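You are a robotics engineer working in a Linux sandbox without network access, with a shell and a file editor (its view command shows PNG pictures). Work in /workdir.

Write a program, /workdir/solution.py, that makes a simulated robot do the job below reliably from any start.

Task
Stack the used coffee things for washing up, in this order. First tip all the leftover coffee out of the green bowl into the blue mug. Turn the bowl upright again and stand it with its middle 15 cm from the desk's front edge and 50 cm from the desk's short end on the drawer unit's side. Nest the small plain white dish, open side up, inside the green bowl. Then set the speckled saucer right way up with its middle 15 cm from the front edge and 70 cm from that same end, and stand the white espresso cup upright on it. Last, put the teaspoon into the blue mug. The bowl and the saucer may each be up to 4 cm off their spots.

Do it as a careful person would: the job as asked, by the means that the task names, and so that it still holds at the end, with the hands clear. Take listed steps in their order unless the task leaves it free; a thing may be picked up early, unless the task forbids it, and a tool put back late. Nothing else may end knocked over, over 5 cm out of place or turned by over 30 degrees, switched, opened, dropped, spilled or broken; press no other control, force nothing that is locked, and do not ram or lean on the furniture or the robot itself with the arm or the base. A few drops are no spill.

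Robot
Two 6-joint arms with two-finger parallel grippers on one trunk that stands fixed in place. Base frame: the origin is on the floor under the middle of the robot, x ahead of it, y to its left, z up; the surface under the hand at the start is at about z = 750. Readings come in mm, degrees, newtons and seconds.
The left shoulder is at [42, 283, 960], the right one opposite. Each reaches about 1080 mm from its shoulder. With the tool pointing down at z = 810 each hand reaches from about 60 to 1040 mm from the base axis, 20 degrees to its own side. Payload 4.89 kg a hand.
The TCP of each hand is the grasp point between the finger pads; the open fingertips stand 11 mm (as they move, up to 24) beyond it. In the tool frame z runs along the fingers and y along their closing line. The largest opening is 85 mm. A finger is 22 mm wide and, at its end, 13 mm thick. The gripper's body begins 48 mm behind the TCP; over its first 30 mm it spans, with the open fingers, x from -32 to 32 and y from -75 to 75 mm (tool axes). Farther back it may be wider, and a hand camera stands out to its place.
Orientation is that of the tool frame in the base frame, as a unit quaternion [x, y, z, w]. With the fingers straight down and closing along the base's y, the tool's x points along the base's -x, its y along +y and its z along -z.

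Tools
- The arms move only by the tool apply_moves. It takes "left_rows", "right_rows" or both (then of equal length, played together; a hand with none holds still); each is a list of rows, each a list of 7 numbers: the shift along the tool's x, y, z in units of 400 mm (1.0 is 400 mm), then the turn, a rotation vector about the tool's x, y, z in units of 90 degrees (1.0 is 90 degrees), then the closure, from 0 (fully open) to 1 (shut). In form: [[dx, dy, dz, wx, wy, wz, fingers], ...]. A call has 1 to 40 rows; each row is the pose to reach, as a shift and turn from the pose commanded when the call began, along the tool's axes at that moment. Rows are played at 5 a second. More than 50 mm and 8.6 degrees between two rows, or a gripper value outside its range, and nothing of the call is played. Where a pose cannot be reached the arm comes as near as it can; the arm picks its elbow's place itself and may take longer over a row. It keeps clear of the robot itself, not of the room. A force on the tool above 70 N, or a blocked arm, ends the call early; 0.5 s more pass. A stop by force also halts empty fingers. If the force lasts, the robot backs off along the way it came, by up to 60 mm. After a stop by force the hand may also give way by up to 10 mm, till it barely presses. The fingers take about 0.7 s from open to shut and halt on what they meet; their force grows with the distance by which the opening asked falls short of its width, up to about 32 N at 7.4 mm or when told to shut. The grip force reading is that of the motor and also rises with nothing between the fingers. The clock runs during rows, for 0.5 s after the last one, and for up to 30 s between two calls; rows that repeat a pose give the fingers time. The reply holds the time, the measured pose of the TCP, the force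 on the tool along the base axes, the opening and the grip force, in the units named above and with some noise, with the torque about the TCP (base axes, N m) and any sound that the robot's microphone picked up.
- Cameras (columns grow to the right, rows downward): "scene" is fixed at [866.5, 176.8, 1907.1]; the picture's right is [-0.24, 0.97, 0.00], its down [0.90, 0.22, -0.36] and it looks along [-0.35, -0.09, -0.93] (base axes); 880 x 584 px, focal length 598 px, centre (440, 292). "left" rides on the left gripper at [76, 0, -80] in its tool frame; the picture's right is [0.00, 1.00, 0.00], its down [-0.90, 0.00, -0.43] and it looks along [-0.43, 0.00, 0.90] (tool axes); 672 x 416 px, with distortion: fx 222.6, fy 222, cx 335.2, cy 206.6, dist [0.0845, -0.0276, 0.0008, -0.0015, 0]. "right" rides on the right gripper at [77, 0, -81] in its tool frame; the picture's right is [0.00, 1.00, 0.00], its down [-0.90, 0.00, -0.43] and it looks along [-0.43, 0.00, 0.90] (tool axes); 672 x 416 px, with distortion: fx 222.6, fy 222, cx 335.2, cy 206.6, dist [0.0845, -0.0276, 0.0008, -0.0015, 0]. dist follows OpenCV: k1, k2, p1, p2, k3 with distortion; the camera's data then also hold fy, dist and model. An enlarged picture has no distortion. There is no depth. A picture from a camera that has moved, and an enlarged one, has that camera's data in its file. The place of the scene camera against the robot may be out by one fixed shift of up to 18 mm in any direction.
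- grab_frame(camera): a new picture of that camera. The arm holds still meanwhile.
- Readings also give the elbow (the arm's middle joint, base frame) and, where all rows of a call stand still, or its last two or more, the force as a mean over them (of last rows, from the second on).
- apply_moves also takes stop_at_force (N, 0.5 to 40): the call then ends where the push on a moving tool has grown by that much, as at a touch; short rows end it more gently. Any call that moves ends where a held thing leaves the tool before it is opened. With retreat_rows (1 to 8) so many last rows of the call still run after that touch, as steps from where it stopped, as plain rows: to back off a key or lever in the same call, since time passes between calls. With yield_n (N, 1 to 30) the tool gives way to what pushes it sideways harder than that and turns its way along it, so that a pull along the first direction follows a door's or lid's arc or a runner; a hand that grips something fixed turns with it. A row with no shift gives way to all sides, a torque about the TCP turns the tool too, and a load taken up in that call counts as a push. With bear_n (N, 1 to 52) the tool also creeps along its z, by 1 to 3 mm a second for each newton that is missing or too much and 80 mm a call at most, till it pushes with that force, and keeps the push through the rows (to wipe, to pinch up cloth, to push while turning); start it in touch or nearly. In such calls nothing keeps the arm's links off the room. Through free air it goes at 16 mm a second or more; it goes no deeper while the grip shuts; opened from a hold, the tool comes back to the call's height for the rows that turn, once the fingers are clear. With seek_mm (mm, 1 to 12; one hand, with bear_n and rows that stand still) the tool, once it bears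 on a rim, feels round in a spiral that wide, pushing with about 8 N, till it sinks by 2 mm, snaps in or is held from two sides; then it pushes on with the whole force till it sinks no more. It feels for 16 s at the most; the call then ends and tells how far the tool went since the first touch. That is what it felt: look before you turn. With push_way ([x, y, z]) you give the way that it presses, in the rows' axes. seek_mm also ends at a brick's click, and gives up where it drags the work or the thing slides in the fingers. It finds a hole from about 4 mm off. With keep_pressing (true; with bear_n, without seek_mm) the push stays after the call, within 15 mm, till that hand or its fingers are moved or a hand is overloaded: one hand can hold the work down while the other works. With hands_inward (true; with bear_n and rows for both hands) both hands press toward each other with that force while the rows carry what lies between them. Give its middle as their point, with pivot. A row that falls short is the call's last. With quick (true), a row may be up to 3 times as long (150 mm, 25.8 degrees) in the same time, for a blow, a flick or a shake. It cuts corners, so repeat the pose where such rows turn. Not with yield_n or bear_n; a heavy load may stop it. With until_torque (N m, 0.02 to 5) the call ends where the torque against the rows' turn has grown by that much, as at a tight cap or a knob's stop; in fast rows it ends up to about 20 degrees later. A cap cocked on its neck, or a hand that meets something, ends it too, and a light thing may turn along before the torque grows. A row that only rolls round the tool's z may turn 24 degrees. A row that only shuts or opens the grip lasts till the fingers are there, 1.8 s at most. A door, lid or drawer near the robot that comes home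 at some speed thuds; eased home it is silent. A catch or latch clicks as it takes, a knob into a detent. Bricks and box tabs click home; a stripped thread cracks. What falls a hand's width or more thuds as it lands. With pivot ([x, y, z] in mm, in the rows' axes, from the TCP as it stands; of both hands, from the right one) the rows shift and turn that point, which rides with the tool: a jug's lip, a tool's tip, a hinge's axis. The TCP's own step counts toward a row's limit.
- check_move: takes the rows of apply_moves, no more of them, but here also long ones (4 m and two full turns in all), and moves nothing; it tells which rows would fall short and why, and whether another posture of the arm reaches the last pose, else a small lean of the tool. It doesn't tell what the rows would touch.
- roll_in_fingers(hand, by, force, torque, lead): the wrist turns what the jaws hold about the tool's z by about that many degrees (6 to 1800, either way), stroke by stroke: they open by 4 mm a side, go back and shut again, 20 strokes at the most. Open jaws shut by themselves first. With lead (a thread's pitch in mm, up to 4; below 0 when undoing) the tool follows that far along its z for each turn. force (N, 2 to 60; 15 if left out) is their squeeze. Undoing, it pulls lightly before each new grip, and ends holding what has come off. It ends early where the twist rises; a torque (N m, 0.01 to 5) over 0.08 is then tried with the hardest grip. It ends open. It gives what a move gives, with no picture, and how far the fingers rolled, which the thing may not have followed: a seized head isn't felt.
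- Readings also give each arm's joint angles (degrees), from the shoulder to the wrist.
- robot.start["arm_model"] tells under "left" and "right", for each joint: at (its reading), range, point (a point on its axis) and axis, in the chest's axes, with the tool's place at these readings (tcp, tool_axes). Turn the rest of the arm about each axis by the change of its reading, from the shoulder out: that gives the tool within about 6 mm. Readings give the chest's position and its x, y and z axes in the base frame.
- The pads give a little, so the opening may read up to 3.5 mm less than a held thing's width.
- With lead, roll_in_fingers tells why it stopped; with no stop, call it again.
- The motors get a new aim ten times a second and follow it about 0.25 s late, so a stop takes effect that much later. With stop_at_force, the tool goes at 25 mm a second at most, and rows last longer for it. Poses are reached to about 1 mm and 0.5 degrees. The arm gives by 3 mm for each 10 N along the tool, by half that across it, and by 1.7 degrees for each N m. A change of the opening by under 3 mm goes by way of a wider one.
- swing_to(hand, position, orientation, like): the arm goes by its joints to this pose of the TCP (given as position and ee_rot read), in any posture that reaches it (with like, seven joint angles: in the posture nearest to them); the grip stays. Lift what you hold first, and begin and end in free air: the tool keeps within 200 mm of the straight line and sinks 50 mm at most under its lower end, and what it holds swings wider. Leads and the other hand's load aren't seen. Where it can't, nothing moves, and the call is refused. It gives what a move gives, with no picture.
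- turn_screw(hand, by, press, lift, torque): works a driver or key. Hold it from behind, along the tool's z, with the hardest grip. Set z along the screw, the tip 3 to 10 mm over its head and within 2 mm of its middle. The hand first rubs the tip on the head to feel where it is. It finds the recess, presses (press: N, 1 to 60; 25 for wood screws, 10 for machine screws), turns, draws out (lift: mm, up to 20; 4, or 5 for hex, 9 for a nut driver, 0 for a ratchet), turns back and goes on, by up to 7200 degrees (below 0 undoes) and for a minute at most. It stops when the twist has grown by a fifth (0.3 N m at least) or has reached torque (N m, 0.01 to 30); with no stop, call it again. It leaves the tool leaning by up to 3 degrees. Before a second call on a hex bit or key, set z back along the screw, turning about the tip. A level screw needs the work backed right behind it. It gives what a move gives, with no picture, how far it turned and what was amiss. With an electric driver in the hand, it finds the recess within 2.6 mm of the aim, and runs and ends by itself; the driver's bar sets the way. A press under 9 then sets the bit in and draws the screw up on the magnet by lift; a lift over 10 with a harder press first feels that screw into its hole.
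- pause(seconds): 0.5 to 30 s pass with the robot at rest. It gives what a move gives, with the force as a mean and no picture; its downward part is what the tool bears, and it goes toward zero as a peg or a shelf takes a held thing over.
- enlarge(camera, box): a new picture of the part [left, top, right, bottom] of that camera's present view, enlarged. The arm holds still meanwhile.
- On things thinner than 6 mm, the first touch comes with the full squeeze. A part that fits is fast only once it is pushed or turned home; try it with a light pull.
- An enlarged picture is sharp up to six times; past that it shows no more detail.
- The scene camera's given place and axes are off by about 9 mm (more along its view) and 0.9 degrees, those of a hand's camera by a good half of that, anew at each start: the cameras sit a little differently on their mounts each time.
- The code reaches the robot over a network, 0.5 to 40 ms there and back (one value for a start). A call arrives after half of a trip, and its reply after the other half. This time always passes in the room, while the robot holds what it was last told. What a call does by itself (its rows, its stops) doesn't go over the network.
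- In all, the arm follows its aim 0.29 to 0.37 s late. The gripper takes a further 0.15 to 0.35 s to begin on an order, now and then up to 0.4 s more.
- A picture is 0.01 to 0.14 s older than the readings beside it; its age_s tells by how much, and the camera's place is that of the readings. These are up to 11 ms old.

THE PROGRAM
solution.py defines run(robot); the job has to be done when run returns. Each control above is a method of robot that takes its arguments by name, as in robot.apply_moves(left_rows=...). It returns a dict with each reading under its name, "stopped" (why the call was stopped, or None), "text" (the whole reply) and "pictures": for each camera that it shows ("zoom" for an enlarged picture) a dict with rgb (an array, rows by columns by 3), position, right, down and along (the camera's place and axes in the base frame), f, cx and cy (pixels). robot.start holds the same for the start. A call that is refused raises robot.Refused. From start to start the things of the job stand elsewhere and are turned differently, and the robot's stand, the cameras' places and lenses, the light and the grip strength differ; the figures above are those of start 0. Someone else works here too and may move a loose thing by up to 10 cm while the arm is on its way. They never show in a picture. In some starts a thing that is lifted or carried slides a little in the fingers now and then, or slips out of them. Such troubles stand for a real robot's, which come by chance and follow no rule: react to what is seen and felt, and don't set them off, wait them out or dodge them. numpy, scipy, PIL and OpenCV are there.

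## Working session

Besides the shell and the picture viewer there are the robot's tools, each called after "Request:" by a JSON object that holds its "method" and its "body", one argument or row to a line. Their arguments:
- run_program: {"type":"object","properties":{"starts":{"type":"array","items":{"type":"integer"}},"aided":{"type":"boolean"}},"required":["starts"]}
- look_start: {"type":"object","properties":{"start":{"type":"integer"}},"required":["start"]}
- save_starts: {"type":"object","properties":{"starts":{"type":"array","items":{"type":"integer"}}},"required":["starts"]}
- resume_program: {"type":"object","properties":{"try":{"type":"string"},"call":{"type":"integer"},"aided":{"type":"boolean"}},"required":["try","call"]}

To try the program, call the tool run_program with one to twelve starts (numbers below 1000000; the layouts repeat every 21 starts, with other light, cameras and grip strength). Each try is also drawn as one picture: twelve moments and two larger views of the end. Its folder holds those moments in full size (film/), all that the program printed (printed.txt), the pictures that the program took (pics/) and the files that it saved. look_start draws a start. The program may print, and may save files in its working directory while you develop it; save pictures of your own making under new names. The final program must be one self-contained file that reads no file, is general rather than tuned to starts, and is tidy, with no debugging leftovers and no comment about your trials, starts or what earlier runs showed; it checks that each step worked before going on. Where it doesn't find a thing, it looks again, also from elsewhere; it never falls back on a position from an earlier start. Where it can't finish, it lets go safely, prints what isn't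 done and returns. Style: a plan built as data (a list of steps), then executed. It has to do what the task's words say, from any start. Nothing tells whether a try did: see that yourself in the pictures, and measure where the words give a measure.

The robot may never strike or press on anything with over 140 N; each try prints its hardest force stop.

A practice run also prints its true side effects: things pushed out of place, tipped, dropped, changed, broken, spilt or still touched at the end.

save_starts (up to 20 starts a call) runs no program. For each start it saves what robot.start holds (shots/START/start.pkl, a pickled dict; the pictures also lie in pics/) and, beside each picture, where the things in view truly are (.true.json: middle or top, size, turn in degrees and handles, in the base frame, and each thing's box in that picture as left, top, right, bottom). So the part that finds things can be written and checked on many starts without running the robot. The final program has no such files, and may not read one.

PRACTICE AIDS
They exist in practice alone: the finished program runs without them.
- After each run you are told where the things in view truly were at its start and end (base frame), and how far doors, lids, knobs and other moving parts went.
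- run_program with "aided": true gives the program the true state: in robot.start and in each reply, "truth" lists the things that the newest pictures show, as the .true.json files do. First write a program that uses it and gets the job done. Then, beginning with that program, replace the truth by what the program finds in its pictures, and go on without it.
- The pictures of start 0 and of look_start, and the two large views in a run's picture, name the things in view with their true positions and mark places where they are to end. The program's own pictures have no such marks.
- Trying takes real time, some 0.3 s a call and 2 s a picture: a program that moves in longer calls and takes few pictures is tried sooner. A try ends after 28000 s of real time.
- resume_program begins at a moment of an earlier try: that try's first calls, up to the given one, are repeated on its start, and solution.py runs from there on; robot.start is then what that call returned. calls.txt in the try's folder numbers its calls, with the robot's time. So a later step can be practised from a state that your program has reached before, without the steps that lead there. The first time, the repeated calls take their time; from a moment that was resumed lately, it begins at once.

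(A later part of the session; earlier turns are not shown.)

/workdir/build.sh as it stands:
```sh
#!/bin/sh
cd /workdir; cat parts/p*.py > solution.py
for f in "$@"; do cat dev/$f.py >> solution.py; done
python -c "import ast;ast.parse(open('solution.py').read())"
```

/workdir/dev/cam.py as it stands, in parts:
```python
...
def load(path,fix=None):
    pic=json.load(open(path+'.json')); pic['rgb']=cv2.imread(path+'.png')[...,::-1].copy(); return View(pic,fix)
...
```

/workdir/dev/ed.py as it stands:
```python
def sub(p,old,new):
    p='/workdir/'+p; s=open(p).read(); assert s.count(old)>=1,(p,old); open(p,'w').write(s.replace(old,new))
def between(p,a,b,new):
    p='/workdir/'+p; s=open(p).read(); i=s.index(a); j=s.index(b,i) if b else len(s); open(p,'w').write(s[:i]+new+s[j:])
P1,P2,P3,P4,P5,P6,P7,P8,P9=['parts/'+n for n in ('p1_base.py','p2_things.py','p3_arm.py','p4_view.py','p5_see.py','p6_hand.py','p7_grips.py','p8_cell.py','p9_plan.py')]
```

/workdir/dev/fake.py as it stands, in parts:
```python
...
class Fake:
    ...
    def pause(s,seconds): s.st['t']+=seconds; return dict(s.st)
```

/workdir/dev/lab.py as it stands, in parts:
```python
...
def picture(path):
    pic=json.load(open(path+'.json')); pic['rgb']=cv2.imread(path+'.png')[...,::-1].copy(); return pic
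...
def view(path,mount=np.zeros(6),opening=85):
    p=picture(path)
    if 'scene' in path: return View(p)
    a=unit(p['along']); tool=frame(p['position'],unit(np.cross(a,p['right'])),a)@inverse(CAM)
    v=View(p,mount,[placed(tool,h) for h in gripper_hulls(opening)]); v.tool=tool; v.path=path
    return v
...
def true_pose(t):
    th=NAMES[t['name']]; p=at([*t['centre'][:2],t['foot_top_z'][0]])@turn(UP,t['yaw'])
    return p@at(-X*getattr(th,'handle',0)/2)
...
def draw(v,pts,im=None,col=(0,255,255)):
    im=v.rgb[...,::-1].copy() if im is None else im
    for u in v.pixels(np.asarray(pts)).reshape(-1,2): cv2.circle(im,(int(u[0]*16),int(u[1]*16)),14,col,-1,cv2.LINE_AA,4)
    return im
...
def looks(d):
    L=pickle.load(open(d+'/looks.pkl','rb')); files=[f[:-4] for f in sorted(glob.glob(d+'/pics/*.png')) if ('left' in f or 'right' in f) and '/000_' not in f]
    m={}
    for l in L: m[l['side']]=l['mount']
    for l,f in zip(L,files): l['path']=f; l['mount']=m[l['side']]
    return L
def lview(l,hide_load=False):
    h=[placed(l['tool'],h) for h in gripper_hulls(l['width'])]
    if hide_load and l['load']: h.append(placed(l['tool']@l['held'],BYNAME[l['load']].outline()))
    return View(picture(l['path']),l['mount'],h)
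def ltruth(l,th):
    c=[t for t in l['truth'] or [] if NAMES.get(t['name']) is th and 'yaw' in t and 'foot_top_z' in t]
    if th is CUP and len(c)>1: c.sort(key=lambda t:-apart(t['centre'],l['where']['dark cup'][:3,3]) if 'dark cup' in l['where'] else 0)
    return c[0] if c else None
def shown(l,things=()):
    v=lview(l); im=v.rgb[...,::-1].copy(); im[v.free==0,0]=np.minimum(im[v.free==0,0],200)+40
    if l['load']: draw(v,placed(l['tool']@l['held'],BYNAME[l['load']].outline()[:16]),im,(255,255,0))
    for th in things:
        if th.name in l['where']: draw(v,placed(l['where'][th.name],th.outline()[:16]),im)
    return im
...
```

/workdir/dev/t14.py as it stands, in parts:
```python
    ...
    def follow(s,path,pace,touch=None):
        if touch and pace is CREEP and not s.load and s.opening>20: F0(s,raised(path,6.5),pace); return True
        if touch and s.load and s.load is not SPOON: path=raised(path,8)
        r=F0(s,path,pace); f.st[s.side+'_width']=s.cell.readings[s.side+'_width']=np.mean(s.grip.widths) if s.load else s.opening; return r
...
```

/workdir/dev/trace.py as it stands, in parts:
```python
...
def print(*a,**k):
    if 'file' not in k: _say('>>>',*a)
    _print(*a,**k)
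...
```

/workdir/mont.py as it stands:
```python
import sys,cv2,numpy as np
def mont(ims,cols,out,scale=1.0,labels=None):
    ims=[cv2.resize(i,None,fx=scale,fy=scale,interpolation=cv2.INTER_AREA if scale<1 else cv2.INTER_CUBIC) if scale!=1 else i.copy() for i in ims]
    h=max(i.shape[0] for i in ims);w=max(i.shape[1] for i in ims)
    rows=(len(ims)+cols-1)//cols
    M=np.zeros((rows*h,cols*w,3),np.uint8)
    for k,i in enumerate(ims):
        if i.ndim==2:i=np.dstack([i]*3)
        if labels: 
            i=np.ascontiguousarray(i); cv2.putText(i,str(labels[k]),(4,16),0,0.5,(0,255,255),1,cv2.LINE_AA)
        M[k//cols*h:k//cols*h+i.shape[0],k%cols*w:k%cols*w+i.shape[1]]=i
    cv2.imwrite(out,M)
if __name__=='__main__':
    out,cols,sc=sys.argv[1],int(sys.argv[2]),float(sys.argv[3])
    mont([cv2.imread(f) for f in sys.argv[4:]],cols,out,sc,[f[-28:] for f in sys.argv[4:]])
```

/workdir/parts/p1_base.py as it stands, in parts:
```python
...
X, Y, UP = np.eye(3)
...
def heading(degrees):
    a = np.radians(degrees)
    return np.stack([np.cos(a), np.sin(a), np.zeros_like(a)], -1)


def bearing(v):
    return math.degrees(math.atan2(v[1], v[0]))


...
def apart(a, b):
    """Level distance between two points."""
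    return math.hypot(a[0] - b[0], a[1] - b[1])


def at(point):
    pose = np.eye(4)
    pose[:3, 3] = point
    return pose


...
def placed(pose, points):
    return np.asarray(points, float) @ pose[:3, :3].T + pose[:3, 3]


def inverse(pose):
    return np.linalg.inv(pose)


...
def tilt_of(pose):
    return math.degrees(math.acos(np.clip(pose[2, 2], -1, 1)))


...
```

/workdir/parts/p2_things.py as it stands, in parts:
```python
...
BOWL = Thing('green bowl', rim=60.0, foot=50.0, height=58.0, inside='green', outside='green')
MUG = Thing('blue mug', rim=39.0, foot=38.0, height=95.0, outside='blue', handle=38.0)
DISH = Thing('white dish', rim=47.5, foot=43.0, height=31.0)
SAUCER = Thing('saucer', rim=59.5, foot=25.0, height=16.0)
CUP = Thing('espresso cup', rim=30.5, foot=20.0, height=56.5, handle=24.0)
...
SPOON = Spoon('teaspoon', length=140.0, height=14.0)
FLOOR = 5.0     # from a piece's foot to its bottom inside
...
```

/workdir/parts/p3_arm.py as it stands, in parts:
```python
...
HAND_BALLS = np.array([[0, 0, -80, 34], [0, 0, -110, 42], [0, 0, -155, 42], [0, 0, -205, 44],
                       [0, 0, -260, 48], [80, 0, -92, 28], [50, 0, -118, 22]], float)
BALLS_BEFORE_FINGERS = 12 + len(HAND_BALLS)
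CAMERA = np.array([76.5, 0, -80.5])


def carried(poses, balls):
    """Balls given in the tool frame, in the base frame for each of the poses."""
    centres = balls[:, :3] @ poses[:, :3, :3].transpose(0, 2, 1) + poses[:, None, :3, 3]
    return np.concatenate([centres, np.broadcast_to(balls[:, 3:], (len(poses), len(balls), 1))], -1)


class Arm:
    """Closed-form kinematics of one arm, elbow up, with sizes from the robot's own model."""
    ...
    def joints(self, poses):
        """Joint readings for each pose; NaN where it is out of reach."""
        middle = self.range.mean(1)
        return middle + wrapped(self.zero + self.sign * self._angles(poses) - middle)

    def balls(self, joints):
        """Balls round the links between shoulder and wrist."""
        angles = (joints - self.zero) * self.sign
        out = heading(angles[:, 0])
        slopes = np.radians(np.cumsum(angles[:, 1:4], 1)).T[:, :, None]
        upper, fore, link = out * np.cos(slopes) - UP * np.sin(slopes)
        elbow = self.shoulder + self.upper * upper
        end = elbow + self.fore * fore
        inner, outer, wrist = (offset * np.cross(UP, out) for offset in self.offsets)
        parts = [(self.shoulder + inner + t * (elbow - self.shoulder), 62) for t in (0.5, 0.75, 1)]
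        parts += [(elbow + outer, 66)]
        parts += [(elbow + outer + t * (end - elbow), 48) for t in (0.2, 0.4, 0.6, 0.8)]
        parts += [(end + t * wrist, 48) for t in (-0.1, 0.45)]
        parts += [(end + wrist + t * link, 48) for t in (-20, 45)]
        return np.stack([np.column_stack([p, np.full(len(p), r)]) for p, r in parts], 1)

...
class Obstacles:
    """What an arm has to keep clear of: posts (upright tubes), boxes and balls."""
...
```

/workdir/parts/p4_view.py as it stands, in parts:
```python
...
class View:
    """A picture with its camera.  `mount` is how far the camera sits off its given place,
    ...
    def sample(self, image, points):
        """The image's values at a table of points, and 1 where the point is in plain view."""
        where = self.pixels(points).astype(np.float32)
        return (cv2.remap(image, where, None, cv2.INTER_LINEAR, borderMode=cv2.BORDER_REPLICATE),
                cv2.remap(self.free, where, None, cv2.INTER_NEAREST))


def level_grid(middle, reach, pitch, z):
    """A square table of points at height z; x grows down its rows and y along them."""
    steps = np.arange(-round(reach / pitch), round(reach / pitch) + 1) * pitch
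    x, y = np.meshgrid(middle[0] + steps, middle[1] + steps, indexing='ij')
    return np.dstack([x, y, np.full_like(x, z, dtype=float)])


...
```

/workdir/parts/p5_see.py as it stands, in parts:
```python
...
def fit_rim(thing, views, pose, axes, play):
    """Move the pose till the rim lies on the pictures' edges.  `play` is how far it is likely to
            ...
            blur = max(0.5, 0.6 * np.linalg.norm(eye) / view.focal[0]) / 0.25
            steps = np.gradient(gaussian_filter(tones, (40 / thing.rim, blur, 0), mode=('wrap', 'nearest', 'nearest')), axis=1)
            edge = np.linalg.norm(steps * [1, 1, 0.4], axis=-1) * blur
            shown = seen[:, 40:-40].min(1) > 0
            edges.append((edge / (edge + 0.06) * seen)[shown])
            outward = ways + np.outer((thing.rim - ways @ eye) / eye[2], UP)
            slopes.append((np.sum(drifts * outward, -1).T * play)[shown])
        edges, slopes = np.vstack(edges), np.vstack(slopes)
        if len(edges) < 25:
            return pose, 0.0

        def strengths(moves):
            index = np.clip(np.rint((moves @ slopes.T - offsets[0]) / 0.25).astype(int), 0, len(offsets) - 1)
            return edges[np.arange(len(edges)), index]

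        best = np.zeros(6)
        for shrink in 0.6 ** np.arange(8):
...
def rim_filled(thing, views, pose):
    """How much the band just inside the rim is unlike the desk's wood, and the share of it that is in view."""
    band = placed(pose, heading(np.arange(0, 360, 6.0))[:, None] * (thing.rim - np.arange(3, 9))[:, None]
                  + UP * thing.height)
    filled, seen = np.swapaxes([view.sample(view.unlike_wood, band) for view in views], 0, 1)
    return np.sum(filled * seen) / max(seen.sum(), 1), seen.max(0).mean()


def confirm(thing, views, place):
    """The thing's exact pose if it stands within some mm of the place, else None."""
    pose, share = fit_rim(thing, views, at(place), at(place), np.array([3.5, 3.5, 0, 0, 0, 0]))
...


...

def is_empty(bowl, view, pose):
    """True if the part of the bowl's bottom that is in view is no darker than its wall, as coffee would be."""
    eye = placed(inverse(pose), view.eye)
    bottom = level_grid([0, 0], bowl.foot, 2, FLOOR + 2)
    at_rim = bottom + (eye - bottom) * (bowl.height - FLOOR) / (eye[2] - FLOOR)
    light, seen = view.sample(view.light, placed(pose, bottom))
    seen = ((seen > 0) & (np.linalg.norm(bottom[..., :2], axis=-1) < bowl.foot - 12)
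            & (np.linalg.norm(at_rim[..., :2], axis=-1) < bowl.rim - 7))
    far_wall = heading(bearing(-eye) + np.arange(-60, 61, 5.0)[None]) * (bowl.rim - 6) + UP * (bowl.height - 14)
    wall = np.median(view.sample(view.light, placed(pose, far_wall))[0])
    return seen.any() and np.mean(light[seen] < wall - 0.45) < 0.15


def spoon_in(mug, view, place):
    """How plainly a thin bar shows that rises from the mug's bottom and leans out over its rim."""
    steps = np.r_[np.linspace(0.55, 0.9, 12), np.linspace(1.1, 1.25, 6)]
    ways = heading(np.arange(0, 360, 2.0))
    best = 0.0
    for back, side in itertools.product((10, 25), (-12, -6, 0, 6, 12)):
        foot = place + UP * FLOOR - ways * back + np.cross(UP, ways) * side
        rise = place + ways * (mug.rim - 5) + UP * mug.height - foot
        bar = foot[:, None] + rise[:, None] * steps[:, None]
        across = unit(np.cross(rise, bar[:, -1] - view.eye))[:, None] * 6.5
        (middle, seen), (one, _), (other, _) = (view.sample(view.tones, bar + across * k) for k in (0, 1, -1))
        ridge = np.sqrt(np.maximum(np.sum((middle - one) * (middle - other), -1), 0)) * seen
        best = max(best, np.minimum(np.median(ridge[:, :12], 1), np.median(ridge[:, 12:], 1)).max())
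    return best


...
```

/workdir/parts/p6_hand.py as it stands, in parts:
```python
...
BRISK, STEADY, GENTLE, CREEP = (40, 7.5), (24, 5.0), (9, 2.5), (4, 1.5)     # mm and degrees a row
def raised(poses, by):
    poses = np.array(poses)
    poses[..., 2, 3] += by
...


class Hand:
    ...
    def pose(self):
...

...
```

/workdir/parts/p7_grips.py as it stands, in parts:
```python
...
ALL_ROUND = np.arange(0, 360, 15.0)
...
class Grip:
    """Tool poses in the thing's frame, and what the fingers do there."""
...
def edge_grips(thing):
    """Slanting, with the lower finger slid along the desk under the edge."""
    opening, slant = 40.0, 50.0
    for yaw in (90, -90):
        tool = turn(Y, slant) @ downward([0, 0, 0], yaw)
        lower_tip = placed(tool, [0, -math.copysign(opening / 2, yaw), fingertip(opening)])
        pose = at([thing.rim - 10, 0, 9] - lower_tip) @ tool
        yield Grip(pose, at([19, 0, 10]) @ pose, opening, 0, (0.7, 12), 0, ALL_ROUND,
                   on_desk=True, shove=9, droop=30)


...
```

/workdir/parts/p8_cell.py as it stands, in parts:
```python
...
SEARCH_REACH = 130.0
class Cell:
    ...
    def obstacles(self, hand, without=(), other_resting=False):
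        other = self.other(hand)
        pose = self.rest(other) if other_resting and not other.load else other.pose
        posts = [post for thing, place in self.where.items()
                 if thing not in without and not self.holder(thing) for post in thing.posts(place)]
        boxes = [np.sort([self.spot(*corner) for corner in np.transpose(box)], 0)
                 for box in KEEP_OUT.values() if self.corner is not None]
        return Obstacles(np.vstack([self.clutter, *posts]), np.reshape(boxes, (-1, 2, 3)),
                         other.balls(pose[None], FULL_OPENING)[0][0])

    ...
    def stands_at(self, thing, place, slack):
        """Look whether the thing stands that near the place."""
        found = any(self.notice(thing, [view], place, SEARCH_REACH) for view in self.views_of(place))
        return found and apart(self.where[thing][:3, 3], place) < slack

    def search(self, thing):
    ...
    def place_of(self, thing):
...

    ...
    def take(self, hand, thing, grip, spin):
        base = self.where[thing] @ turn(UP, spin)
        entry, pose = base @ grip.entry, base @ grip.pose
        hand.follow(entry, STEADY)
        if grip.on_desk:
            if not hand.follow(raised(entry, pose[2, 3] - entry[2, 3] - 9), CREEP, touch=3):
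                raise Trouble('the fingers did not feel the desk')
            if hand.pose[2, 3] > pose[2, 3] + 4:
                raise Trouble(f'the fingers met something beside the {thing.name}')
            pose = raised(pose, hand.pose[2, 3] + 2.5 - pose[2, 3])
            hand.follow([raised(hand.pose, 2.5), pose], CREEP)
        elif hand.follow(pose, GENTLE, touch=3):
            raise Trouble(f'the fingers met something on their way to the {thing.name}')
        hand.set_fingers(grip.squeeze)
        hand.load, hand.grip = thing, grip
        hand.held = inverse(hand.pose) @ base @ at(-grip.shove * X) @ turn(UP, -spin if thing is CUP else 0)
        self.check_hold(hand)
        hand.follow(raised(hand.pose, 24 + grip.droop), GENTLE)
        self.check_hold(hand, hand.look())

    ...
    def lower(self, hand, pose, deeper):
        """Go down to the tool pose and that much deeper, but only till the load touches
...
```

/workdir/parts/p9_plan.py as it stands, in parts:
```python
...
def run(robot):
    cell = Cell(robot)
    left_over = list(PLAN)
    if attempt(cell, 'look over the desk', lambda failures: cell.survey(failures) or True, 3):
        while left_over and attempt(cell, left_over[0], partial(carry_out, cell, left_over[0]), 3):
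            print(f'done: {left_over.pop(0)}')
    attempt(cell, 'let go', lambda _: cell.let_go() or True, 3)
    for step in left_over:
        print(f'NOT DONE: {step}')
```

```bash
cd /workdir; sort runs/024*/log.txt
```

```text
26 50 0.7 109 dz 0.5 [0.0, -0.2, 0.4] w 3.0 ([0.3, -12.5, 70.4], 21, 2.0) ([0.2, -11.7, 70.6], 21, 2.0)
26 50 0.7 110 dz 0.8 [-0.1, 0.1, -0.2] w 3.6 ([0.9, -12.1, 70.2], 22, 2.0) ([0.9, -12.2, 69.8], 21, 2.0)
26 50 0.7 112 dz 0.4 [0.3, 0.5, -1.0] w 3.0 ([-0.0, -11.4, 69.7], 22, 1.9) ([-0.2, -11.6, 69.5], 22, 1.9)
26 50 0.7 98 dz 0.1 [0.6, 0.1, -1.0] w 3.1 ([-0.9, -11.7, 69.9], 22, 1.3) ([-0.2, -10.9, 69.7], 22, 1.3)
40 40 0.7 105 dz 0.4 [0.4, 1.2, -0.2] w 5.7 ([-0.2, -12.7, 70.1], 31, 2.1) ([-0.4, -12.7, 70.3], 31, 2.1)
40 40 0.7 107 dz 0.4 [0.2, 0.2, -0.1] w 5.4 ([-0.6, -12.0, 70.2], 32, 2.4) ([-0.9, -11.9, 69.9], 31, 2.4)
40 40 0.7 111 dz 0.1 [-0.9, -0.6, 0.3] w 4.7 ([-0.3, -11.4, 69.7], 32, 1.5) ([0.0, -11.6, 69.2], 32, 1.5)
40 40 0.7 113 dz 0.3 [-0.4, -0.2, -0.6] w 5.5 ([1.2, -12.6, 69.6], 31, 1.7) ([1.2, -12.5, 69.9], 31, 1.7)
40 50 0.7 102 dz 0.5 [0.8, -0.2, -0.3] w 2.7 ([-1.6, -11.1, 69.6], 22, 1.9) ([-2.0, -11.5, 70.2], 22, 1.9)
40 50 0.7 104 dz 0.9 [0.8, 0.5, -0.4] w 2.7 ([-0.1, -12.1, 71.6], 21, 2.0) ([0.2, -11.6, 71.3], 21, 2.0)
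40 50 0.7 110 dz -0.2 [-0.2, 0.1, -0.8] w 3.2 ([0.8, -12.2, 69.9], 21, 1.8) ([0.4, -11.9, 69.8], 21, 1.8)
40 50 0.7 112 dz 0.2 [-1.0, 0.4, 0.2] w 2.8 ([-0.7, -12.5, 69.4], 22, 1.9) ([-0.6, -12.4, 69.5], 21, 1.9)
40 50 2.5 108 dz 2.4 [0.2, -0.5, -1.3] w 2.0 ([-2.2, -11.0, 72.8], 22, 1.7) ([-1.6, -10.3, 73.0], 22, 1.7)
40 50 2.5 111 dz 2.5 [0.7, -0.1, -0.8] w 2.5 ([0.4, -11.4, 74.2], 22, 1.6) ([0.2, -12.0, 73.8], 22, 1.6)
40 50 2.5 97 dz 2.4 [-0.3, 0.9, 0.6] w 1.9 ([0.4, -11.1, 73.1], 22, 1.1) ([0.8, -11.0, 73.3], 22, 1.1)
40 50 2.5 97 dz 3.0 [-0.4, 0.3, -1.1] w 2.3 ([-0.8, -10.6, 73.9], 22, 1.8) ([-1.0, -10.9, 73.9], 22, 1.8)
```

```bash
cd /workdir; python - <<'E'
exec(open('/workdir/dev/lab.py').read())
ims=[];tags=[]
for d in ('runs/019_start17','runs/019_start28','runs/019_start35','runs/019_start43','runs/018_start4'):
    L=looks(d)
    for i,l in enumerate(L):
        if l['load']=='green bowl' and 30<tilt_of(l['tool']@l['held'])<50:
            ims.append(shown(l,[MUG])); tags.append(d[-7:]+' %d'%i); break
    if d.endswith('17'):
        for i,l in enumerate(L[:14]): print(i,l['t'],l['load'],l['load'] and round(tilt_of(l['tool']@l['held'])))
L=looks('runs/019_start28'); ims.append(shown(L[11],[MUG])); tags.append('after')
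mont(ims,3,'v/a.png',0.7,tags)
E
```

```text
0 2.4 None None
1 5.2 None None
2 8.5 None None
3 12.2 None None
4 20.9 None None
5 24.2 None None
6 27.9 None None
7 54.0 None None
8 61.5 green bowl 0
9 70.1 green bowl 40
10 70.1 green bowl 40
11 76.0 green bowl 0
12 77.7 green bowl 0
13 83.4 green bowl 40
```

View /workdir/v/a.png

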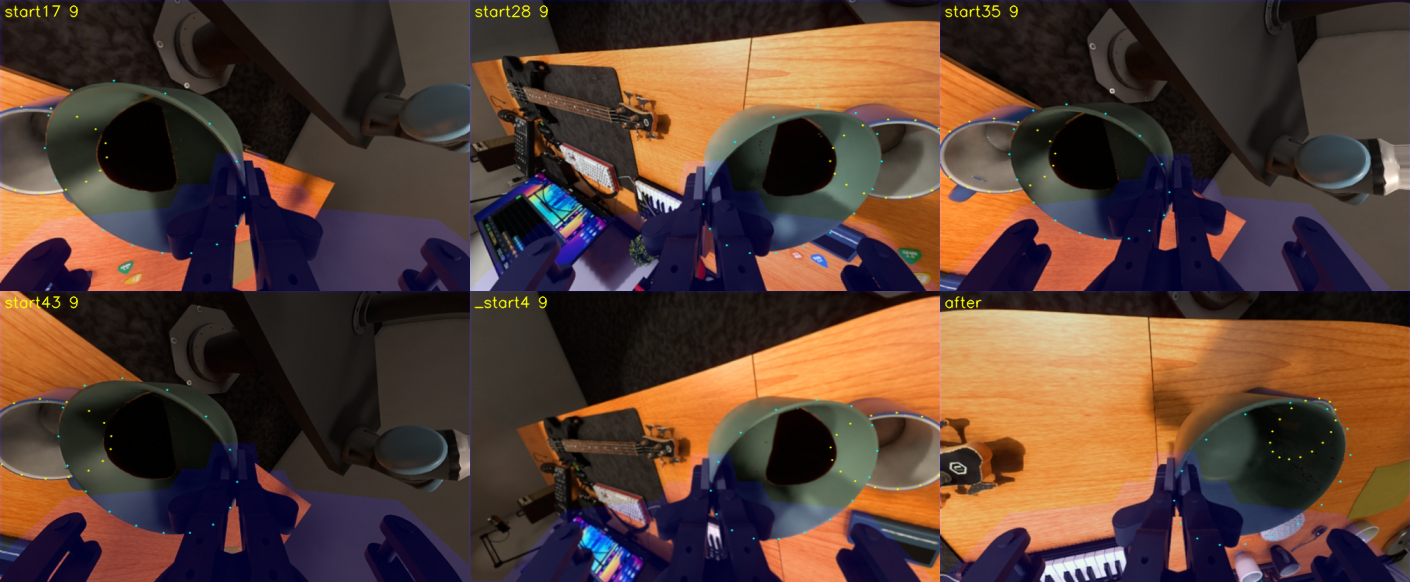

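```bash
cd /workdir; tail -32 runs/019_start35/trace.txt | cut -c1-170; cat > dev/e9.py <<'E'
import numpy as np
from scipy.spatial.transform import Rotation as R
def run(robot):
    st=robot.pause(seconds=0.5); print(st['left_position'],st['left_ee_rot'],st['left_joint angles'],st['left_elbow'])
    v=R.from_quat(st['left_ee_rot']).inv().apply([0,0,-15])/400
    print(robot.check_move(left_rows=[[*(v*k),0,0,0,1] for k in range(1,7)])['text'][:900])
E
cp dev/e9.py solution.py
```

```text
 225.7     l apply 1 [903.0, 90.0, 778.0] w 23.5 ff 0.0 F [-0.3, 0.6, 0.7] 
 227.2     l apply 1 [903.0, 90.0, 779.0] w 7.4 ff 34.9 F [0.1, 0.4, 0.6] 
 228.8     l apply 5 [903.0, 90.0, 803.0] w 7.4 ff 35.9 F [-0.4, 0.2, -0.4] 
 235.1     l apply 26 [464.0, -230.0, 965.0] w 7.4 ff 35.8 F [0.5, -0.5, -0.1] 
 235.1 find blue mug look 30 0.0s ([385.5, -203.2, 750.0], -10) err [-0.7, 1.8] yaw -1 tilt 0
 239.2     l apply 16 [383.0, -198.0, 956.0] w 7.4 ff 35.0 F [-0.1, 0.0, -0.8] 
 241.3     l apply 7 [378.0, -196.0, 919.0] w 7.4 ff 35.2 F [0.6, -0.6, 0.0] 
 244.2     l apply 10 [378.0, -198.0, 871.0] w 7.4 ff 35.5 F [-0.2, 0.0, -0.8] 
 244.2 >>> put the teaspoon into the blue mug: the left hand fell short of its aim
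 245.7     l pause 0 [378.0, -198.0, 871.0] w 7.4 ff 35.0 F [-0.3, 0.6, 0.1] 
 252.1     l apply 24 [416.0, -132.0, 910.0] w 7.4 ff 35.8 F [-0.1, 0.1, -0.8] 
 252.1 find blue mug look 32 0.0s ([387.4, -203.4, 750.0], -10) err [1.2, 1.7] yaw -1 tilt 0
 257.7     l apply 23 [385.0, -198.0, 958.0] w 7.4 ff 35.6 F [-0.2, 0.3, 0.7] 
 259.8     l apply 7 [380.0, -197.0, 919.0] w 7.4 ff 35.9 F [-0.6, 0.8, 0.3] 
 262.6     l apply 9 [380.0, -197.0, 872.0] w 7.4 ff 35.7 F [0.6, -0.1, 0.1] 
 262.6 >>> put the teaspoon into the blue mug: the left hand fell short of its aim
 264.1     l pause 0 [380.0, -197.0, 872.0] w 7.4 ff 35.4 F [0.9, -0.1, -0.6] 
 270.5     l apply 24 [419.0, -133.0, 908.0] w 7.4 ff 35.9 F [0.1, -0.3, -0.9] 
 270.5 find blue mug look 34 0.0s ([387.7, -203.6, 750.0], -10) err [1.4, 1.4] yaw -1 tilt 0
 276.1     l apply 23 [384.0, -198.0, 958.0] w 7.4 ff 35.5 F [-0.5, -0.1, -0.8] 
 278.2     l apply 7 [380.0, -197.0, 920.0] w 7.4 ff 35.2 F [0.9, -0.7, -0.7] 
 281.0     l apply 10 [381.0, -198.0, 871.0] w 7.4 ff 35.4 F [-1.0, 0.4, -0.1] 
 281.0 >>> put the teaspoon into the blue mug: the left hand fell short of its aim
 282.6     l pause 0 [381.0, -198.0, 871.0] w 7.4 ff 35.9 F [-0.1, -0.8, 0.1] 
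 291.5     l apply 33 [684.0, 231.0, 807.0] w 7.4 ff 35.2 F [0.3, -0.3, -0.5] 
 292.4     l apply 1 [683.0, 230.0, 806.0] w 7.4 ff 35.3 F [0.1, -0.2, -0.2] 
 294.6     l apply 6 [683.0, 230.0, 779.0] w 7.4 ff 35.4 F [-1.0, 0.5, 1.7] stopped in row 6 (left hand): the force on the tool changed by as much as was asked; the comma
 295.8     l apply 1 [683.0, 230.0, 779.0] w 23.8 ff 0.1 F [0.0, -0.5, -0.1] 
 297.3     l apply 4 [683.0, 230.0, 791.0] w 23.8 ff 0.1 F [-0.3, 0.2, 0.0] 
 299.2     l apply 6 [676.0, 230.0, 871.0] w 23.8 ff 0.0 F [-0.6, 0.4, 0.0] 
 303.0     l apply 15 [391.0, 350.0, 1098.0] w 23.8 ff 0.0 F [0.5, 0.3, -1.0] 
 303.0 >>> NOT DONE: put the teaspoon into the blue mug
```

Request:
{"method": "resume_program", "body": {
  "try": "runs/019_start35",
  "call": 114
}}

```text
start 35: the program ran to its end; ended at 242 s after 2 calls; force stops 0; side effects: teaspoon is still touched; picture: runs/025_start35/film.png
truly, at the start (base frame, mm): slop bowl middle [670.0, 105.0, 779.0], turned -90.0 degrees; mug middle [405.0, -208.0, 797.0], turned -9.0 degrees; side desk top top [550.0, 150.0, 750.0], turned -90.0 degrees; sugar dish middle [885.0, 260.0, 765.0], turned -90.0 degrees; saucer middle [795.0, -25.0, 758.0], turned -90.0 degrees; espresso cup middle [910.0, -100.0, 778.0], turned -130.0 degrees; teaspoon middle [887.0, 85.0, 757.0], turned -177.0 degrees; tuner power button middle [647.0, -202.0, 770.0], slid to -0.0 (shut 0.0, open 2.0)
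truly, at the end (base frame, mm): slop bowl middle [497.0, 201.0, 779.0], turned -151.0 degrees; mug middle [405.0, -208.0, 797.0], turned -9.0 degrees; side desk top top [550.0, 150.0, 750.0], turned -90.0 degrees; sugar dish middle [494.0, 202.0, 769.0], turned -61.0 degrees; saucer middle [500.0, 3.0, 758.0], turned -29.0 degrees; espresso cup middle [511.0, -9.0, 783.0], turned -61.0 degrees; teaspoon middle [392.0, -203.0, 897.0], turned 165.0 degrees; tuner power button middle [647.0, -202.0, 770.0], slid to -0.0 (shut 0.0, open 2.0); chromatic tuner middle [665.0, -170.0, 758.0], turned -96.0 degrees; pick middle [651.0, -65.0, 751.0], turned 112.0 degrees; a tuning key middle [469.0, -599.0, 773.0], turned to -0.0 degrees (shut 0.0, open 540.0); pick middle [685.0, -42.0, 751.0], turned 9.0 degrees; e tuning key middle [458.0, -651.0, 773.0], turned to -0.0 degrees (shut 0.0, open 540.0); pick middle [746.0, -154.0, 750.0], turned 147.0 degrees; pick middle [759.0, -196.0, 750.0], turned -36.0 degrees; d tuning key middle [556.0, -588.0, 773.0], turned to 0.0 degrees (shut 0.0, open 540.0)
truly, parts that move: tuner power button slides from 0 (shut) to 2 (open) mm: -0 at the start, -0 to -0 on the way, -0 at the end; a tuning key turns from 0 (shut) to 540 (open) degrees: -0 at the start, -0 to -0 on the way, -0 at the end; e tuning key turns from 0 (shut) to 540 (open) degrees: -0 at the start, -0 to -0 on the way, -0 at the end; d tuning key turns from 0 (shut) to 540 (open) degrees: 0 at the start, 0 to 0 on the way, 0 at the end; g tuning key turns from 0 (shut) to 540 (open) degrees: 0 at the start, 0 to 0 on the way, 0 at the end; desk lamp switch slides from 0 (shut) to 2 (open) mm: -0 at the start, -0 to -0 on the way, -0 at the end
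[379.9, -196.6, 921.8] [0.146, 0.818, -0.133, 0.541] [63.2, 43.0, 0.0, 108.9, 213.9, 126.0, 21.0] [183.4, 160.1, 1271.7]
left hand would fall short: row 4, 5, 6 (row 4: the arm would meet the robot's body; short by 8.0 mm and 0.0 degrees; no clear posture reaches the last pose from here; it does with the tool turned by [0.0, 11.0, -10.0] degrees about the base axes)
```

```bash
cd /workdir; python - <<'E'
exec(open('/workdir/dev/lab.py').read())
st=pickle.load(open('shots/35/start.pkl','rb')); arm=Arm(st,'left')
p=at([379,-197,871]); p[:3,:3]=Rotation.from_quat([0.146, 0.818, -0.133, 0.541]).as_matrix()
j=arm.joints(p[None]); print(j.round(1)); print(arm.balls(j)[0].round()); print(carried(p[None],HAND_BALLS)[0].round())
v=View(picture('shots/28/pics/000_scene')); im=cv2.resize(cv2.imread('runs/020_start28/film/01_18s.png'),(880,584)); im=np.uint8(255*(im/255.)**0.55)
for z,col in((900,(0,255,255)),(960,(255,255,0))):
    for x in (-100,0,100,150): draw(v,[[x,y,z] for y in range(-400,401,50)],im,col)
cv2.imwrite('v/a.png',cv2.resize(im[150:,400:],None,fx=2,fy=2))
E
```

```text
[[ 63.3  49.5 107.8 219.3 126.   21. ]]
[[   9.  214. 1098.   62.]
 [  45.  142. 1167.   62.]
 [  82.   69. 1236.   62.]
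 [ 199.  128. 1236.   66.]
 [ 212.  101. 1164.   48.]
 [ 226.   74. 1092.   48.]
 [ 240.   47. 1019.   48.]
 [ 253.   20.  947.   48.]
 [ 285.    2.  875.   48.]
 [ 219.  -31.  875.   48.]
 [ 149.  -56.  857.   48.]
 [ 163.  -83.  914.   48.]]
[[ 311. -167.  901.   34.]
 [ 286. -156.  913.   42.]
 [ 248. -139.  930.   42.]
 [ 206. -120.  949.   44.]
 [ 159.  -99.  970.   48.]
 [ 271. -155.  832.   28.]
 [ 261. -148.  870.   22.]]
```

View /workdir/v/a.png

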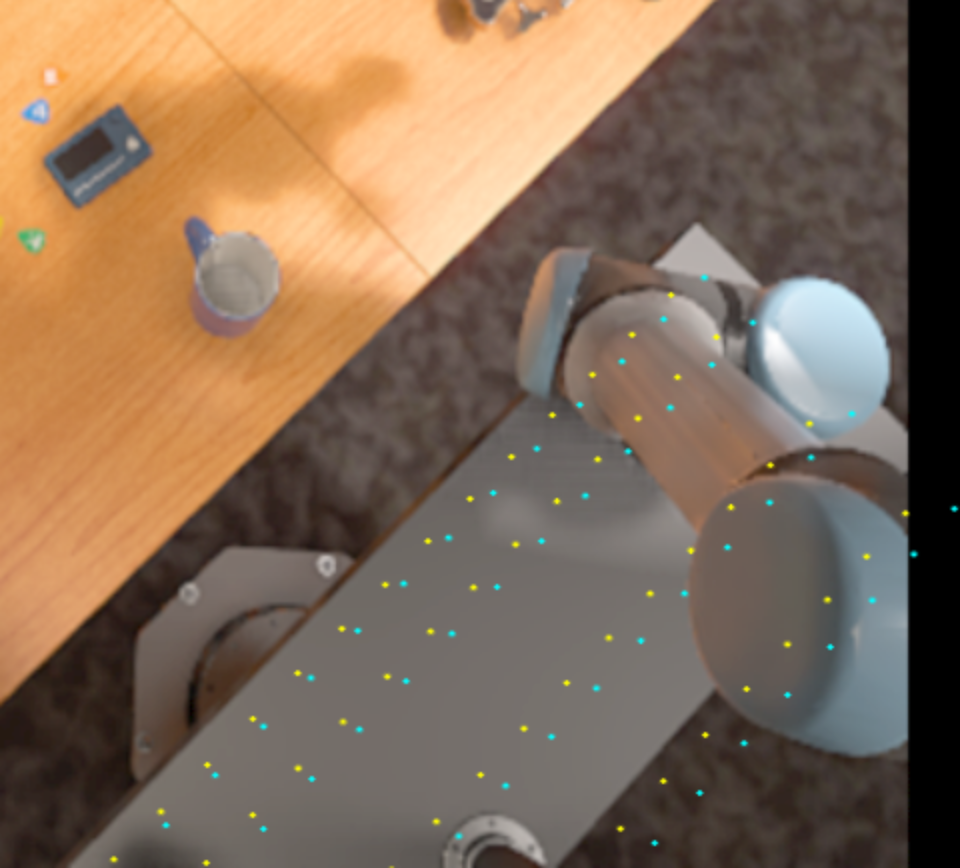

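```bash
cd /workdir; python - <<'E'
exec(open('/workdir/dev/ed.py').read())
sub(P3,"BALLS_BEFORE_FINGERS = 12 + len(HAND_BALLS)","BALLS_BEFORE_FINGERS = 15 + len(HAND_BALLS)")
sub(P3,"CAMERA = np.array([76.5, 0, -80.5])","CAMERA = np.array([76.5, 0, -80.5])\nTRUNK = np.array([[-150, -560, -960], [135, 560, -150]])     # a box about the chest")
sub(P3,"""        parts = [(self.shoulder + inner + t * (elbow - self.shoulder), 62) for t in (0.5, 0.75, 1)]
""","""        parts = [(self.shoulder + 0 * inner, 80)]
        parts += [(self.shoulder + inner + t * (elbow - self.shoulder), 62) for t in (0, 0.25, 0.5, 0.75, 1)]
""")
sub(P8,"""        return Obstacles(np.vstack([self.clutter, *posts]), np.reshape(boxes, (-1, 2, 3)),""",
"""        return Obstacles(np.vstack([self.clutter, *posts]), np.array([TRUNK + self.readings['chest position'], *boxes]),""")
# saucer
sub(P7,"opening, slant = 40.0, 50.0","opening, slant = 30.0, 50.0")
sub(P7,"pose = at([thing.rim - 10, 0, 9] - lower_tip) @ tool","pose = at([thing.rim - 12, 0, 9] - lower_tip) @ tool")
sub(P7,"""Grip(pose, at([19, 0, 10]) @ pose, opening, 0, (0.7, 12), 0, ALL_ROUND,
                   on_desk=True, shove=9, droop=30)""","""Grip(pose, at([21, 0, 10]) @ pose, opening, 0, (0.6, 12), 0, ALL_ROUND,
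                   on_desk=True, shove=7, droop=30)""")
sub(P8,"""            pose = raised(pose, hand.pose[2, 3] + 2.5 - pose[2, 3])
            hand.follow([raised(hand.pose, 2.5), pose], CREEP)""","""            pose = raised(pose, hand.pose[2, 3] + 0.8 - pose[2, 3])
            hand.follow([raised(hand.pose, 0.8), pose], CREEP)""")
sub(P5,"if len(edges) < 25:","if len(edges) < 14:")
E
cat dev/all14.sh dev/t14.py | head -80; cat dev/t18.py
```

```text
cd /workdir; (python dev/t14.py 0 1 2 3 4 5 6 7 8 9 10 > v/1.txt & python dev/t14.py 11 12 13 14 15 16 17 18 19 20 > v/2.txt; wait); cat v/1.txt v/2.txt | cut -c1-200
# plans the whole job on a kinematic stand-in, with true places instead of pictures
exec(open('/workdir/dev/lab.py').read()); sys.path.insert(0,'/workdir/dev'); import fake
exec(compile(''.join(open(f).read() for f in sorted(glob.glob('/workdir/parts/p[7-9]*.py'))),'job','exec'))
vs=survey('runs/011_start4'); T4,c4=truth(4); mid=np.array([c4[0]+380,c4[1]-720,DESK_Z]); T4[DARK_CUP]=find(DARK_CUP,vs,at(mid),430); CL=find_clutter(vs,c4,T4)
def go(n,change=None):
    f=fake.Fake(n); T,c=truth(n); d=np.r_[c-c4,0]; T[DARK_CUP]=at(d)@T4[DARK_CUP]; out=[]
    if change: change(T)
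    class C(Cell):
        def survey(s,a):
            s.corner=c; s.where=dict(T); s.clutter=CL+[*d,0,0]
            for h in s.hands: s.call('pause',seconds=0); s.send_to_rest(h)
        def notice(s,*a): return True
        def glance(s,*a): return True
        def check_hold(s,*a): pass
        def choose_grip(s,th,*a):
            r=Cell0.choose_grip(s,th,*a); out.append('%s:%s%d/%d'%(th.name.split()[-1],r[0].side[0],[g is r[1] for g in GRIPS[th]].index(True),r[2])); return r
    Hand.look=lambda *a:None
    def follow(s,path,pace,touch=None):
        if touch and pace is CREEP and not s.load and s.opening>20: F0(s,raised(path,6.5),pace); return True
        if touch and s.load and s.load is not SPOON: path=raised(path,8)
        r=F0(s,path,pace); f.st[s.side+'_width']=s.cell.readings[s.side+'_width']=np.mean(s.grip.widths) if s.load else s.opening; return r
    Hand.follow=follow; globals()['Cell']=C; globals()['print']=lambda *a:out.append(str(a[0])) if not str(a[0]).startswith('done') else 0
    globals()['is_empty']=globals()['spoon_in']=lambda *a:True
    t=time.time(); run(f); P0(n,'%ds %dcalls cpu %d'%(f.st['t'],f.calls,time.time()-t),*out,flush=True)
Cell0,F0,P0=Cell,Hand.follow,print
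if __name__=='__main__':
    for n in map(int,sys.argv[1:]): go(n)
# confirm() on every look of the given runs, against the truth
exec(open('/workdir/dev/lab.py').read())
def tpose(t): return true_pose(t)
for d in sys.argv[1:]:
    L=looks(d)
    for i,l in enumerate(L):
        if i<7: continue
        v=lview(l,True); out=[]
        TT=[(NAMES[t['name']],true_pose(t)) for t in l['truth'] if t['name'] in NAMES and 'yaw' in t and t.get('tilt',0)<5 and t['foot_top_z'][0]<758]
        for th,p in TT:
            if th is SPOON: continue
            w=v.without([placed(q,o.outline()) for o,q in TT if apart(q[:3,3],p[:3,3])>25])
            if apart(p[:3,3],v.hits(UP,DESK_Z))>170: continue
            q=at(p[:3,3]+[4,-3,0]); r,sh=fit_rim(th,[w],q,q,np.array([3.5,3.5,0,0,0,0])); c,s=rim_filled(th,[w],r)
            neg=max((lambda r,sh:min(sh/0.72,rim_filled(th,[w],r)[0]/0.6))(*fit_rim(th,[w],at(q[:3,3]+o),q,np.array([3.5,3.5,0,0,0,0]))) for o in heading(np.arange(0,360,60.))*35)
            out.append('%s e%.1f sh%.2f c%.2f v%.1f n%.2f'%(th.name.split()[-1],apart(r[:3,3],p[:3,3]),sh,c,s,neg))
            if th is MUG and s>0.8: out[-1]+=' SP%.2f'%spoon_in(MUG,v,r[:3,3])
        print(i,*out,sep=' | ')
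```

```bash
cd /workdir; cat > dev/t20.py <<'E'
exec(open('/workdir/dev/lab.py').read())
for d in sys.argv[1:]:
    for i,l in enumerate(looks(d)):
        if l['load']=='green bowl' and 30<tilt_of(l['tool']@l['held'])<50 and (i==0 or L0['t']!=l['t']):
            v=lview(l,True); t=ltruth(l,MUG); p=true_pose(t)[:3,3] if t else l['where']['blue mug'][:3,3]; out=[]
            for r in (0,4,10,20,35):
                e=[confirm(MUG,[v],p+o) for o in heading(np.arange(0,360,45.))*r]
                out.append('%d:%d/8 e%.0f'%(r,sum(x is not None for x in e),max([apart(x[:3,3],p) for x in e if x is not None],default=0)))
            print(d[-8:],i,'seen %.2f'%rim_filled(MUG,[v],at(p))[1],'share %.2f'%fit_rim(MUG,[v],at(p),at(p),np.array([3.5,3.5,0,0,0,0]))[1],*out)
        L0=l
E
python dev/t20.py runs/019_start* runs/018_start4
```

```text
_start17 9 seen 0.30 share 1.00 0:8/8 e2 4:8/8 e3 10:8/8 e3 20:5/8 e5 35:0/8 e0
_start17 13 seen 0.29 share 1.00 0:8/8 e2 4:8/8 e4 10:8/8 e4 20:5/8 e7 35:0/8 e0
_start17 17 seen 0.30 share 1.00 0:8/8 e2 4:8/8 e4 10:8/8 e4 20:5/8 e5 35:0/8 e0
_start28 9 seen 0.42 share 1.00 0:8/8 e2 4:8/8 e2 10:8/8 e2 20:4/8 e3 35:0/8 e0
_start35 9 seen 0.58 share 1.00 0:8/8 e2 4:8/8 e2 10:8/8 e2 20:6/8 e4 35:0/8 e0
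_start43 9 seen 0.48 share 1.00 0:8/8 e4 4:8/8 e4 10:8/8 e4 20:6/8 e4 35:0/8 e0
_start43 12 seen 0.53 share 1.00 0:8/8 e3 4:8/8 e4 10:8/8 e4 20:5/8 e4 35:1/8 e35
_start43 15 seen 0.51 share 1.00 0:8/8 e3 4:8/8 e4 10:8/8 e4 20:5/8 e18 35:2/8 e36
8_start4 9 seen 0.47 share 1.00 0:8/8 e2 4:8/8 e3 10:8/8 e3 20:5/8 e4 35:0/8 e0
```

```bash
cd /workdir; python - <<'E'
exec(open('/workdir/dev/ed.py').read())
between(P5,"def is_empty(","def spoon_in(",'''def is_empty(bowl, view, pose):
    """True if the part of the bowl's bottom that is in view shows no pool of dark brown."""
    eye = placed(inverse(pose), view.eye)
    bottom = level_grid([0, 0], bowl.foot, 2, FLOOR + 2)
    at_rim = bottom + (eye - bottom) * (bowl.height - FLOOR) / (eye[2] - FLOOR)
    tones, seen = view.sample(view.tones, placed(pose, bottom))
    seen = ((seen > 0) & (np.linalg.norm(bottom[..., :2], axis=-1) < bowl.foot - 12)
            & (np.linalg.norm(at_rim[..., :2], axis=-1) < bowl.rim - 7))
    far_wall = heading(bearing(-eye) + np.arange(-60, 61, 5.0)[None]) * (bowl.rim - 6) + UP * (bowl.height - 14)
    wall = np.median(view.sample(view.tones, placed(pose, far_wall))[0][0], 0)
    greener, _, lighter = (tones[seen] - wall).T
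    return seen.any() and np.mean((lighter < -0.45) & (greener < -0.18)) < 0.2


''')
sub(P8,'''        """Look whether the thing stands that near the place."""
''','''        """Look whether the thing stands that near the place."""
        if apart(self.place_of(thing)[:3, 3], place) > SEARCH_REACH:
            return False
''')
sub(P9,"partial(carry_out, cell, left_over[0]), 3)","partial(carry_out, cell, left_over[0]), 5)")
E
cat > dev/t19.py <<'E'
exec(open('/workdir/dev/lab.py').read())
for d in sys.argv[1:]:
  out=[]
  for i,l in enumerate(looks(d)):
    if l['load']=='green bowl' and tilt_of(l['tool']@l['held'])<10:
        v=lview(l); pose=l['tool']@l['held']; bowl=BOWL
        eye = placed(inverse(pose), v.eye); bottom = level_grid([0, 0], bowl.foot, 2, FLOOR + 2)
        at_rim = bottom + (eye - bottom) * (bowl.height - FLOOR) / (eye[2] - FLOOR)
        t, seen = v.sample(v.tones, placed(pose, bottom))
        seen = ((seen > 0) & (np.linalg.norm(bottom[..., :2], axis=-1) < bowl.foot - 12)& (np.linalg.norm(at_rim[..., :2], axis=-1) < bowl.rim - 7))
        far = heading(bearing(-eye) + np.arange(-60, 61, 5.0)[None]) * (bowl.rim - 6) + UP * (bowl.height - 14)
        g,_,li=(t[seen]-np.median(v.sample(v.tones,placed(pose,far))[0][0],0)).T
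        out.append('%d:%s g%.2f l%.2f s%.2f'%(i,'E' if is_empty(BOWL,v,pose) else 'full',np.median(g),np.median(li),np.mean((li<-.45)&(g<-.18))))
  print(d[-8:],*out,sep=' | ')
E
python dev/t19.py runs/019_start* runs/018_start4; sh dev/all14.sh
```

```text
_start17 | 8:full g-0.43 l-1.11 s1.00 | 11:full g-0.44 l-1.98 s1.00 | 12:full g-0.40 l-1.94 s1.00 | 15:full g-0.40 l-1.97 s1.00 | 16:full g-0.41 l-1.95 s1.00 | 19:full g-0.41 l-1.94 s1.00 | 20:full g-0.41 l-1.95 s1.00
_start28 | 8:full g-0.38 l-1.46 s1.00 | 11:E g0.01 l0.96 s0.00 | 12:E g0.03 l0.44 s0.00
_start35 | 8:full g-0.48 l-1.35 s1.00 | 11:E g-0.00 l0.11 s0.00 | 12:E g-0.01 l0.17 s0.00
_start43 | 8:full g-0.35 l-0.87 s0.99 | 11:E g-0.00 l-0.01 s0.00 | 14:E g-0.00 l0.02 s0.00 | 17:E g-0.00 l0.07 s0.00
8_start4 | 8:full g-0.42 l-1.52 s1.00 | 11:E g-0.02 l1.12 s0.00 | 12:E g-0.01 l0.41 s0.00
0 173s 77calls cpu 12 bowl:r0/165 dish:l1/135 saucer:l0/285 cup:r2/0 teaspoon:r0/0
1 171s 77calls cpu 8 bowl:r3/60 dish:l1/135 saucer:l1/195 cup:r1/180 teaspoon:r19/0
2 171s 77calls cpu 11 bowl:r3/120 dish:l1/135 saucer:r0/270 cup:r1/225 teaspoon:r18/0
3 171s 77calls cpu 13 bowl:r3/45 dish:l1/165 saucer:l0/285 cup:r1/180 teaspoon:r0/0
4 174s 77calls cpu 14 bowl:r0/345 dish:l1/120 saucer:l1/195 cup:r1/180 teaspoon:r24/0
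5 180s 78calls cpu 9 bowl:r0/75 dish:l1/135 saucer:l0/285 cup:r1/180 teaspoon:l15/0
6 173s 77calls cpu 7 bowl:r3/330 dish:l3/165 saucer:l0/285 cup:r0/180 teaspoon:r0/0
7 178s 78calls cpu 11 bowl:r0/75 dish:l2/330 saucer:l0/285 cup:r1/0 teaspoon:l13/0
8 178s 78calls cpu 8 bowl:r3/330 dish:l2/330 saucer:l0/285 cup:r1/180 teaspoon:l13/0
9 177s 78calls cpu 12 bowl:r0/345 dish:l1/120 saucer:l0/285 cup:r1/135 teaspoon:l13/0
10 169s 77calls cpu 11 bowl:r0/345 dish:l1/120 saucer:l1/195 cup:r1/180 teaspoon:r1/0
11 174s 77calls cpu 12 bowl:r3/330 dish:l1/135 saucer:r0/285 cup:r2/0 teaspoon:r0/0
12 179s 79calls cpu 10 bowl:r3/60 dish:l1/120 saucer:l1/195 cup:r1/180 teaspoon:l0/0
13 172s 77calls cpu 14 bowl:r0/270 dish:l1/135 saucer:l1/195 cup:r0/180 teaspoon:r18/0
14 176s 78calls cpu 12 bowl:r3/330 dish:l1/120 saucer:l0/285 cup:r1/180 teaspoon:r24/0
15 178s 78calls cpu 10 bowl:r3/330 dish:l1/135 saucer:l0/285 cup:r1/180 teaspoon:l0/0
16 179s 78calls cpu 9 bowl:r3/30 dish:l1/135 saucer:l1/195 cup:r0/180 teaspoon:l15/0
17 173s 77calls cpu 7 bowl:r3/315 dish:l3/15 saucer:l0/285 cup:r1/135 teaspoon:r1/0
18 173s 77calls cpu 11 bowl:r3/45 dish:l3/240 saucer:l0/285 cup:r1/180 teaspoon:r1/0
19 179s 79calls cpu 9 bowl:r0/30 dish:l1/135 saucer:l0/285 cup:r1/180 teaspoon:l15/0
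20 170s 77calls cpu 13 bowl:r0/345 dish:l1/120 saucer:l0/285 cup:r1/180 teaspoon:r1/0
```

```bash
cd /workdir; cat > dev/sum.py <<'E'
# compact story of runs: troubles, slides, things that moved while not held
exec(open('/workdir/dev/lab.py').read())
for d in sys.argv[1:]:
    print('==',d)
    for l in open(d+'/trace.txt'):
        if '>>>' in l and 'done: ' not in l or 'sound' in l.lower() or 'heard' in l.lower(): print('  ',l.strip()[:170])
    print('  ',*[re.sub(r' +',' ',l.strip().replace('grip ','').replace('spin ','').replace('# ','#'))[:-5].rsplit('.',1)[0]+';' for l in open(d+'/trace.txt') if ' grip ' in l])
    print('   holds',*[' '.join(l.split()[2:4])[:5]+l[l.index(' off')+4:].split('err')[0].strip() for l in open(d+'/trace.txt') if ' hold ' in l and (max(map(abs,eval(l[l.index('['):l.index(']')+1])))>8 or float(l.split('tilt')[1].split()[0])>6)], *[l.split()[1]+l.split()[2] for l in open(d+'/trace.txt') if 'spoon_in' in l])
    last={}; prev=None
    for i,l in enumerate(looks(d)):
        for th in (BOWL,MUG,DISH,SAUCER,CUP,SPOON):
            t=ltruth(l,th)
            if not t or (th is CUP and 'dark cup' in l['where'] and apart(t['centre'],l['where']['dark cup'][:3,3])<20) or (th is CUP and 'dark cup' not in l['where']): continue
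            if l['load']==th.name:
                r=placed(inverse(l['tool']),t['centre'])
                if th in last and last[th][0]=='held' and np.linalg.norm(r-last[th][1])>3: print('   %.0f look %d'%(l['t'],i),th.name,'slid',(r-last[th][1]).round(),'tilt',t['tilt'])
                last[th]=('held',r); continue
            if th in last and last[th][0]=='free' and apart(t['centre'],last[th][1])>8: print('   %.0f..%.0f'%(last[th][2],l['t']),th.name,'moved',last[th][1],'->',t['centre'],'tilt',t['tilt'])
            last[th]=('free',t['centre'],l['t'])
E
./build.sh trace
```

```text
(no output)
```

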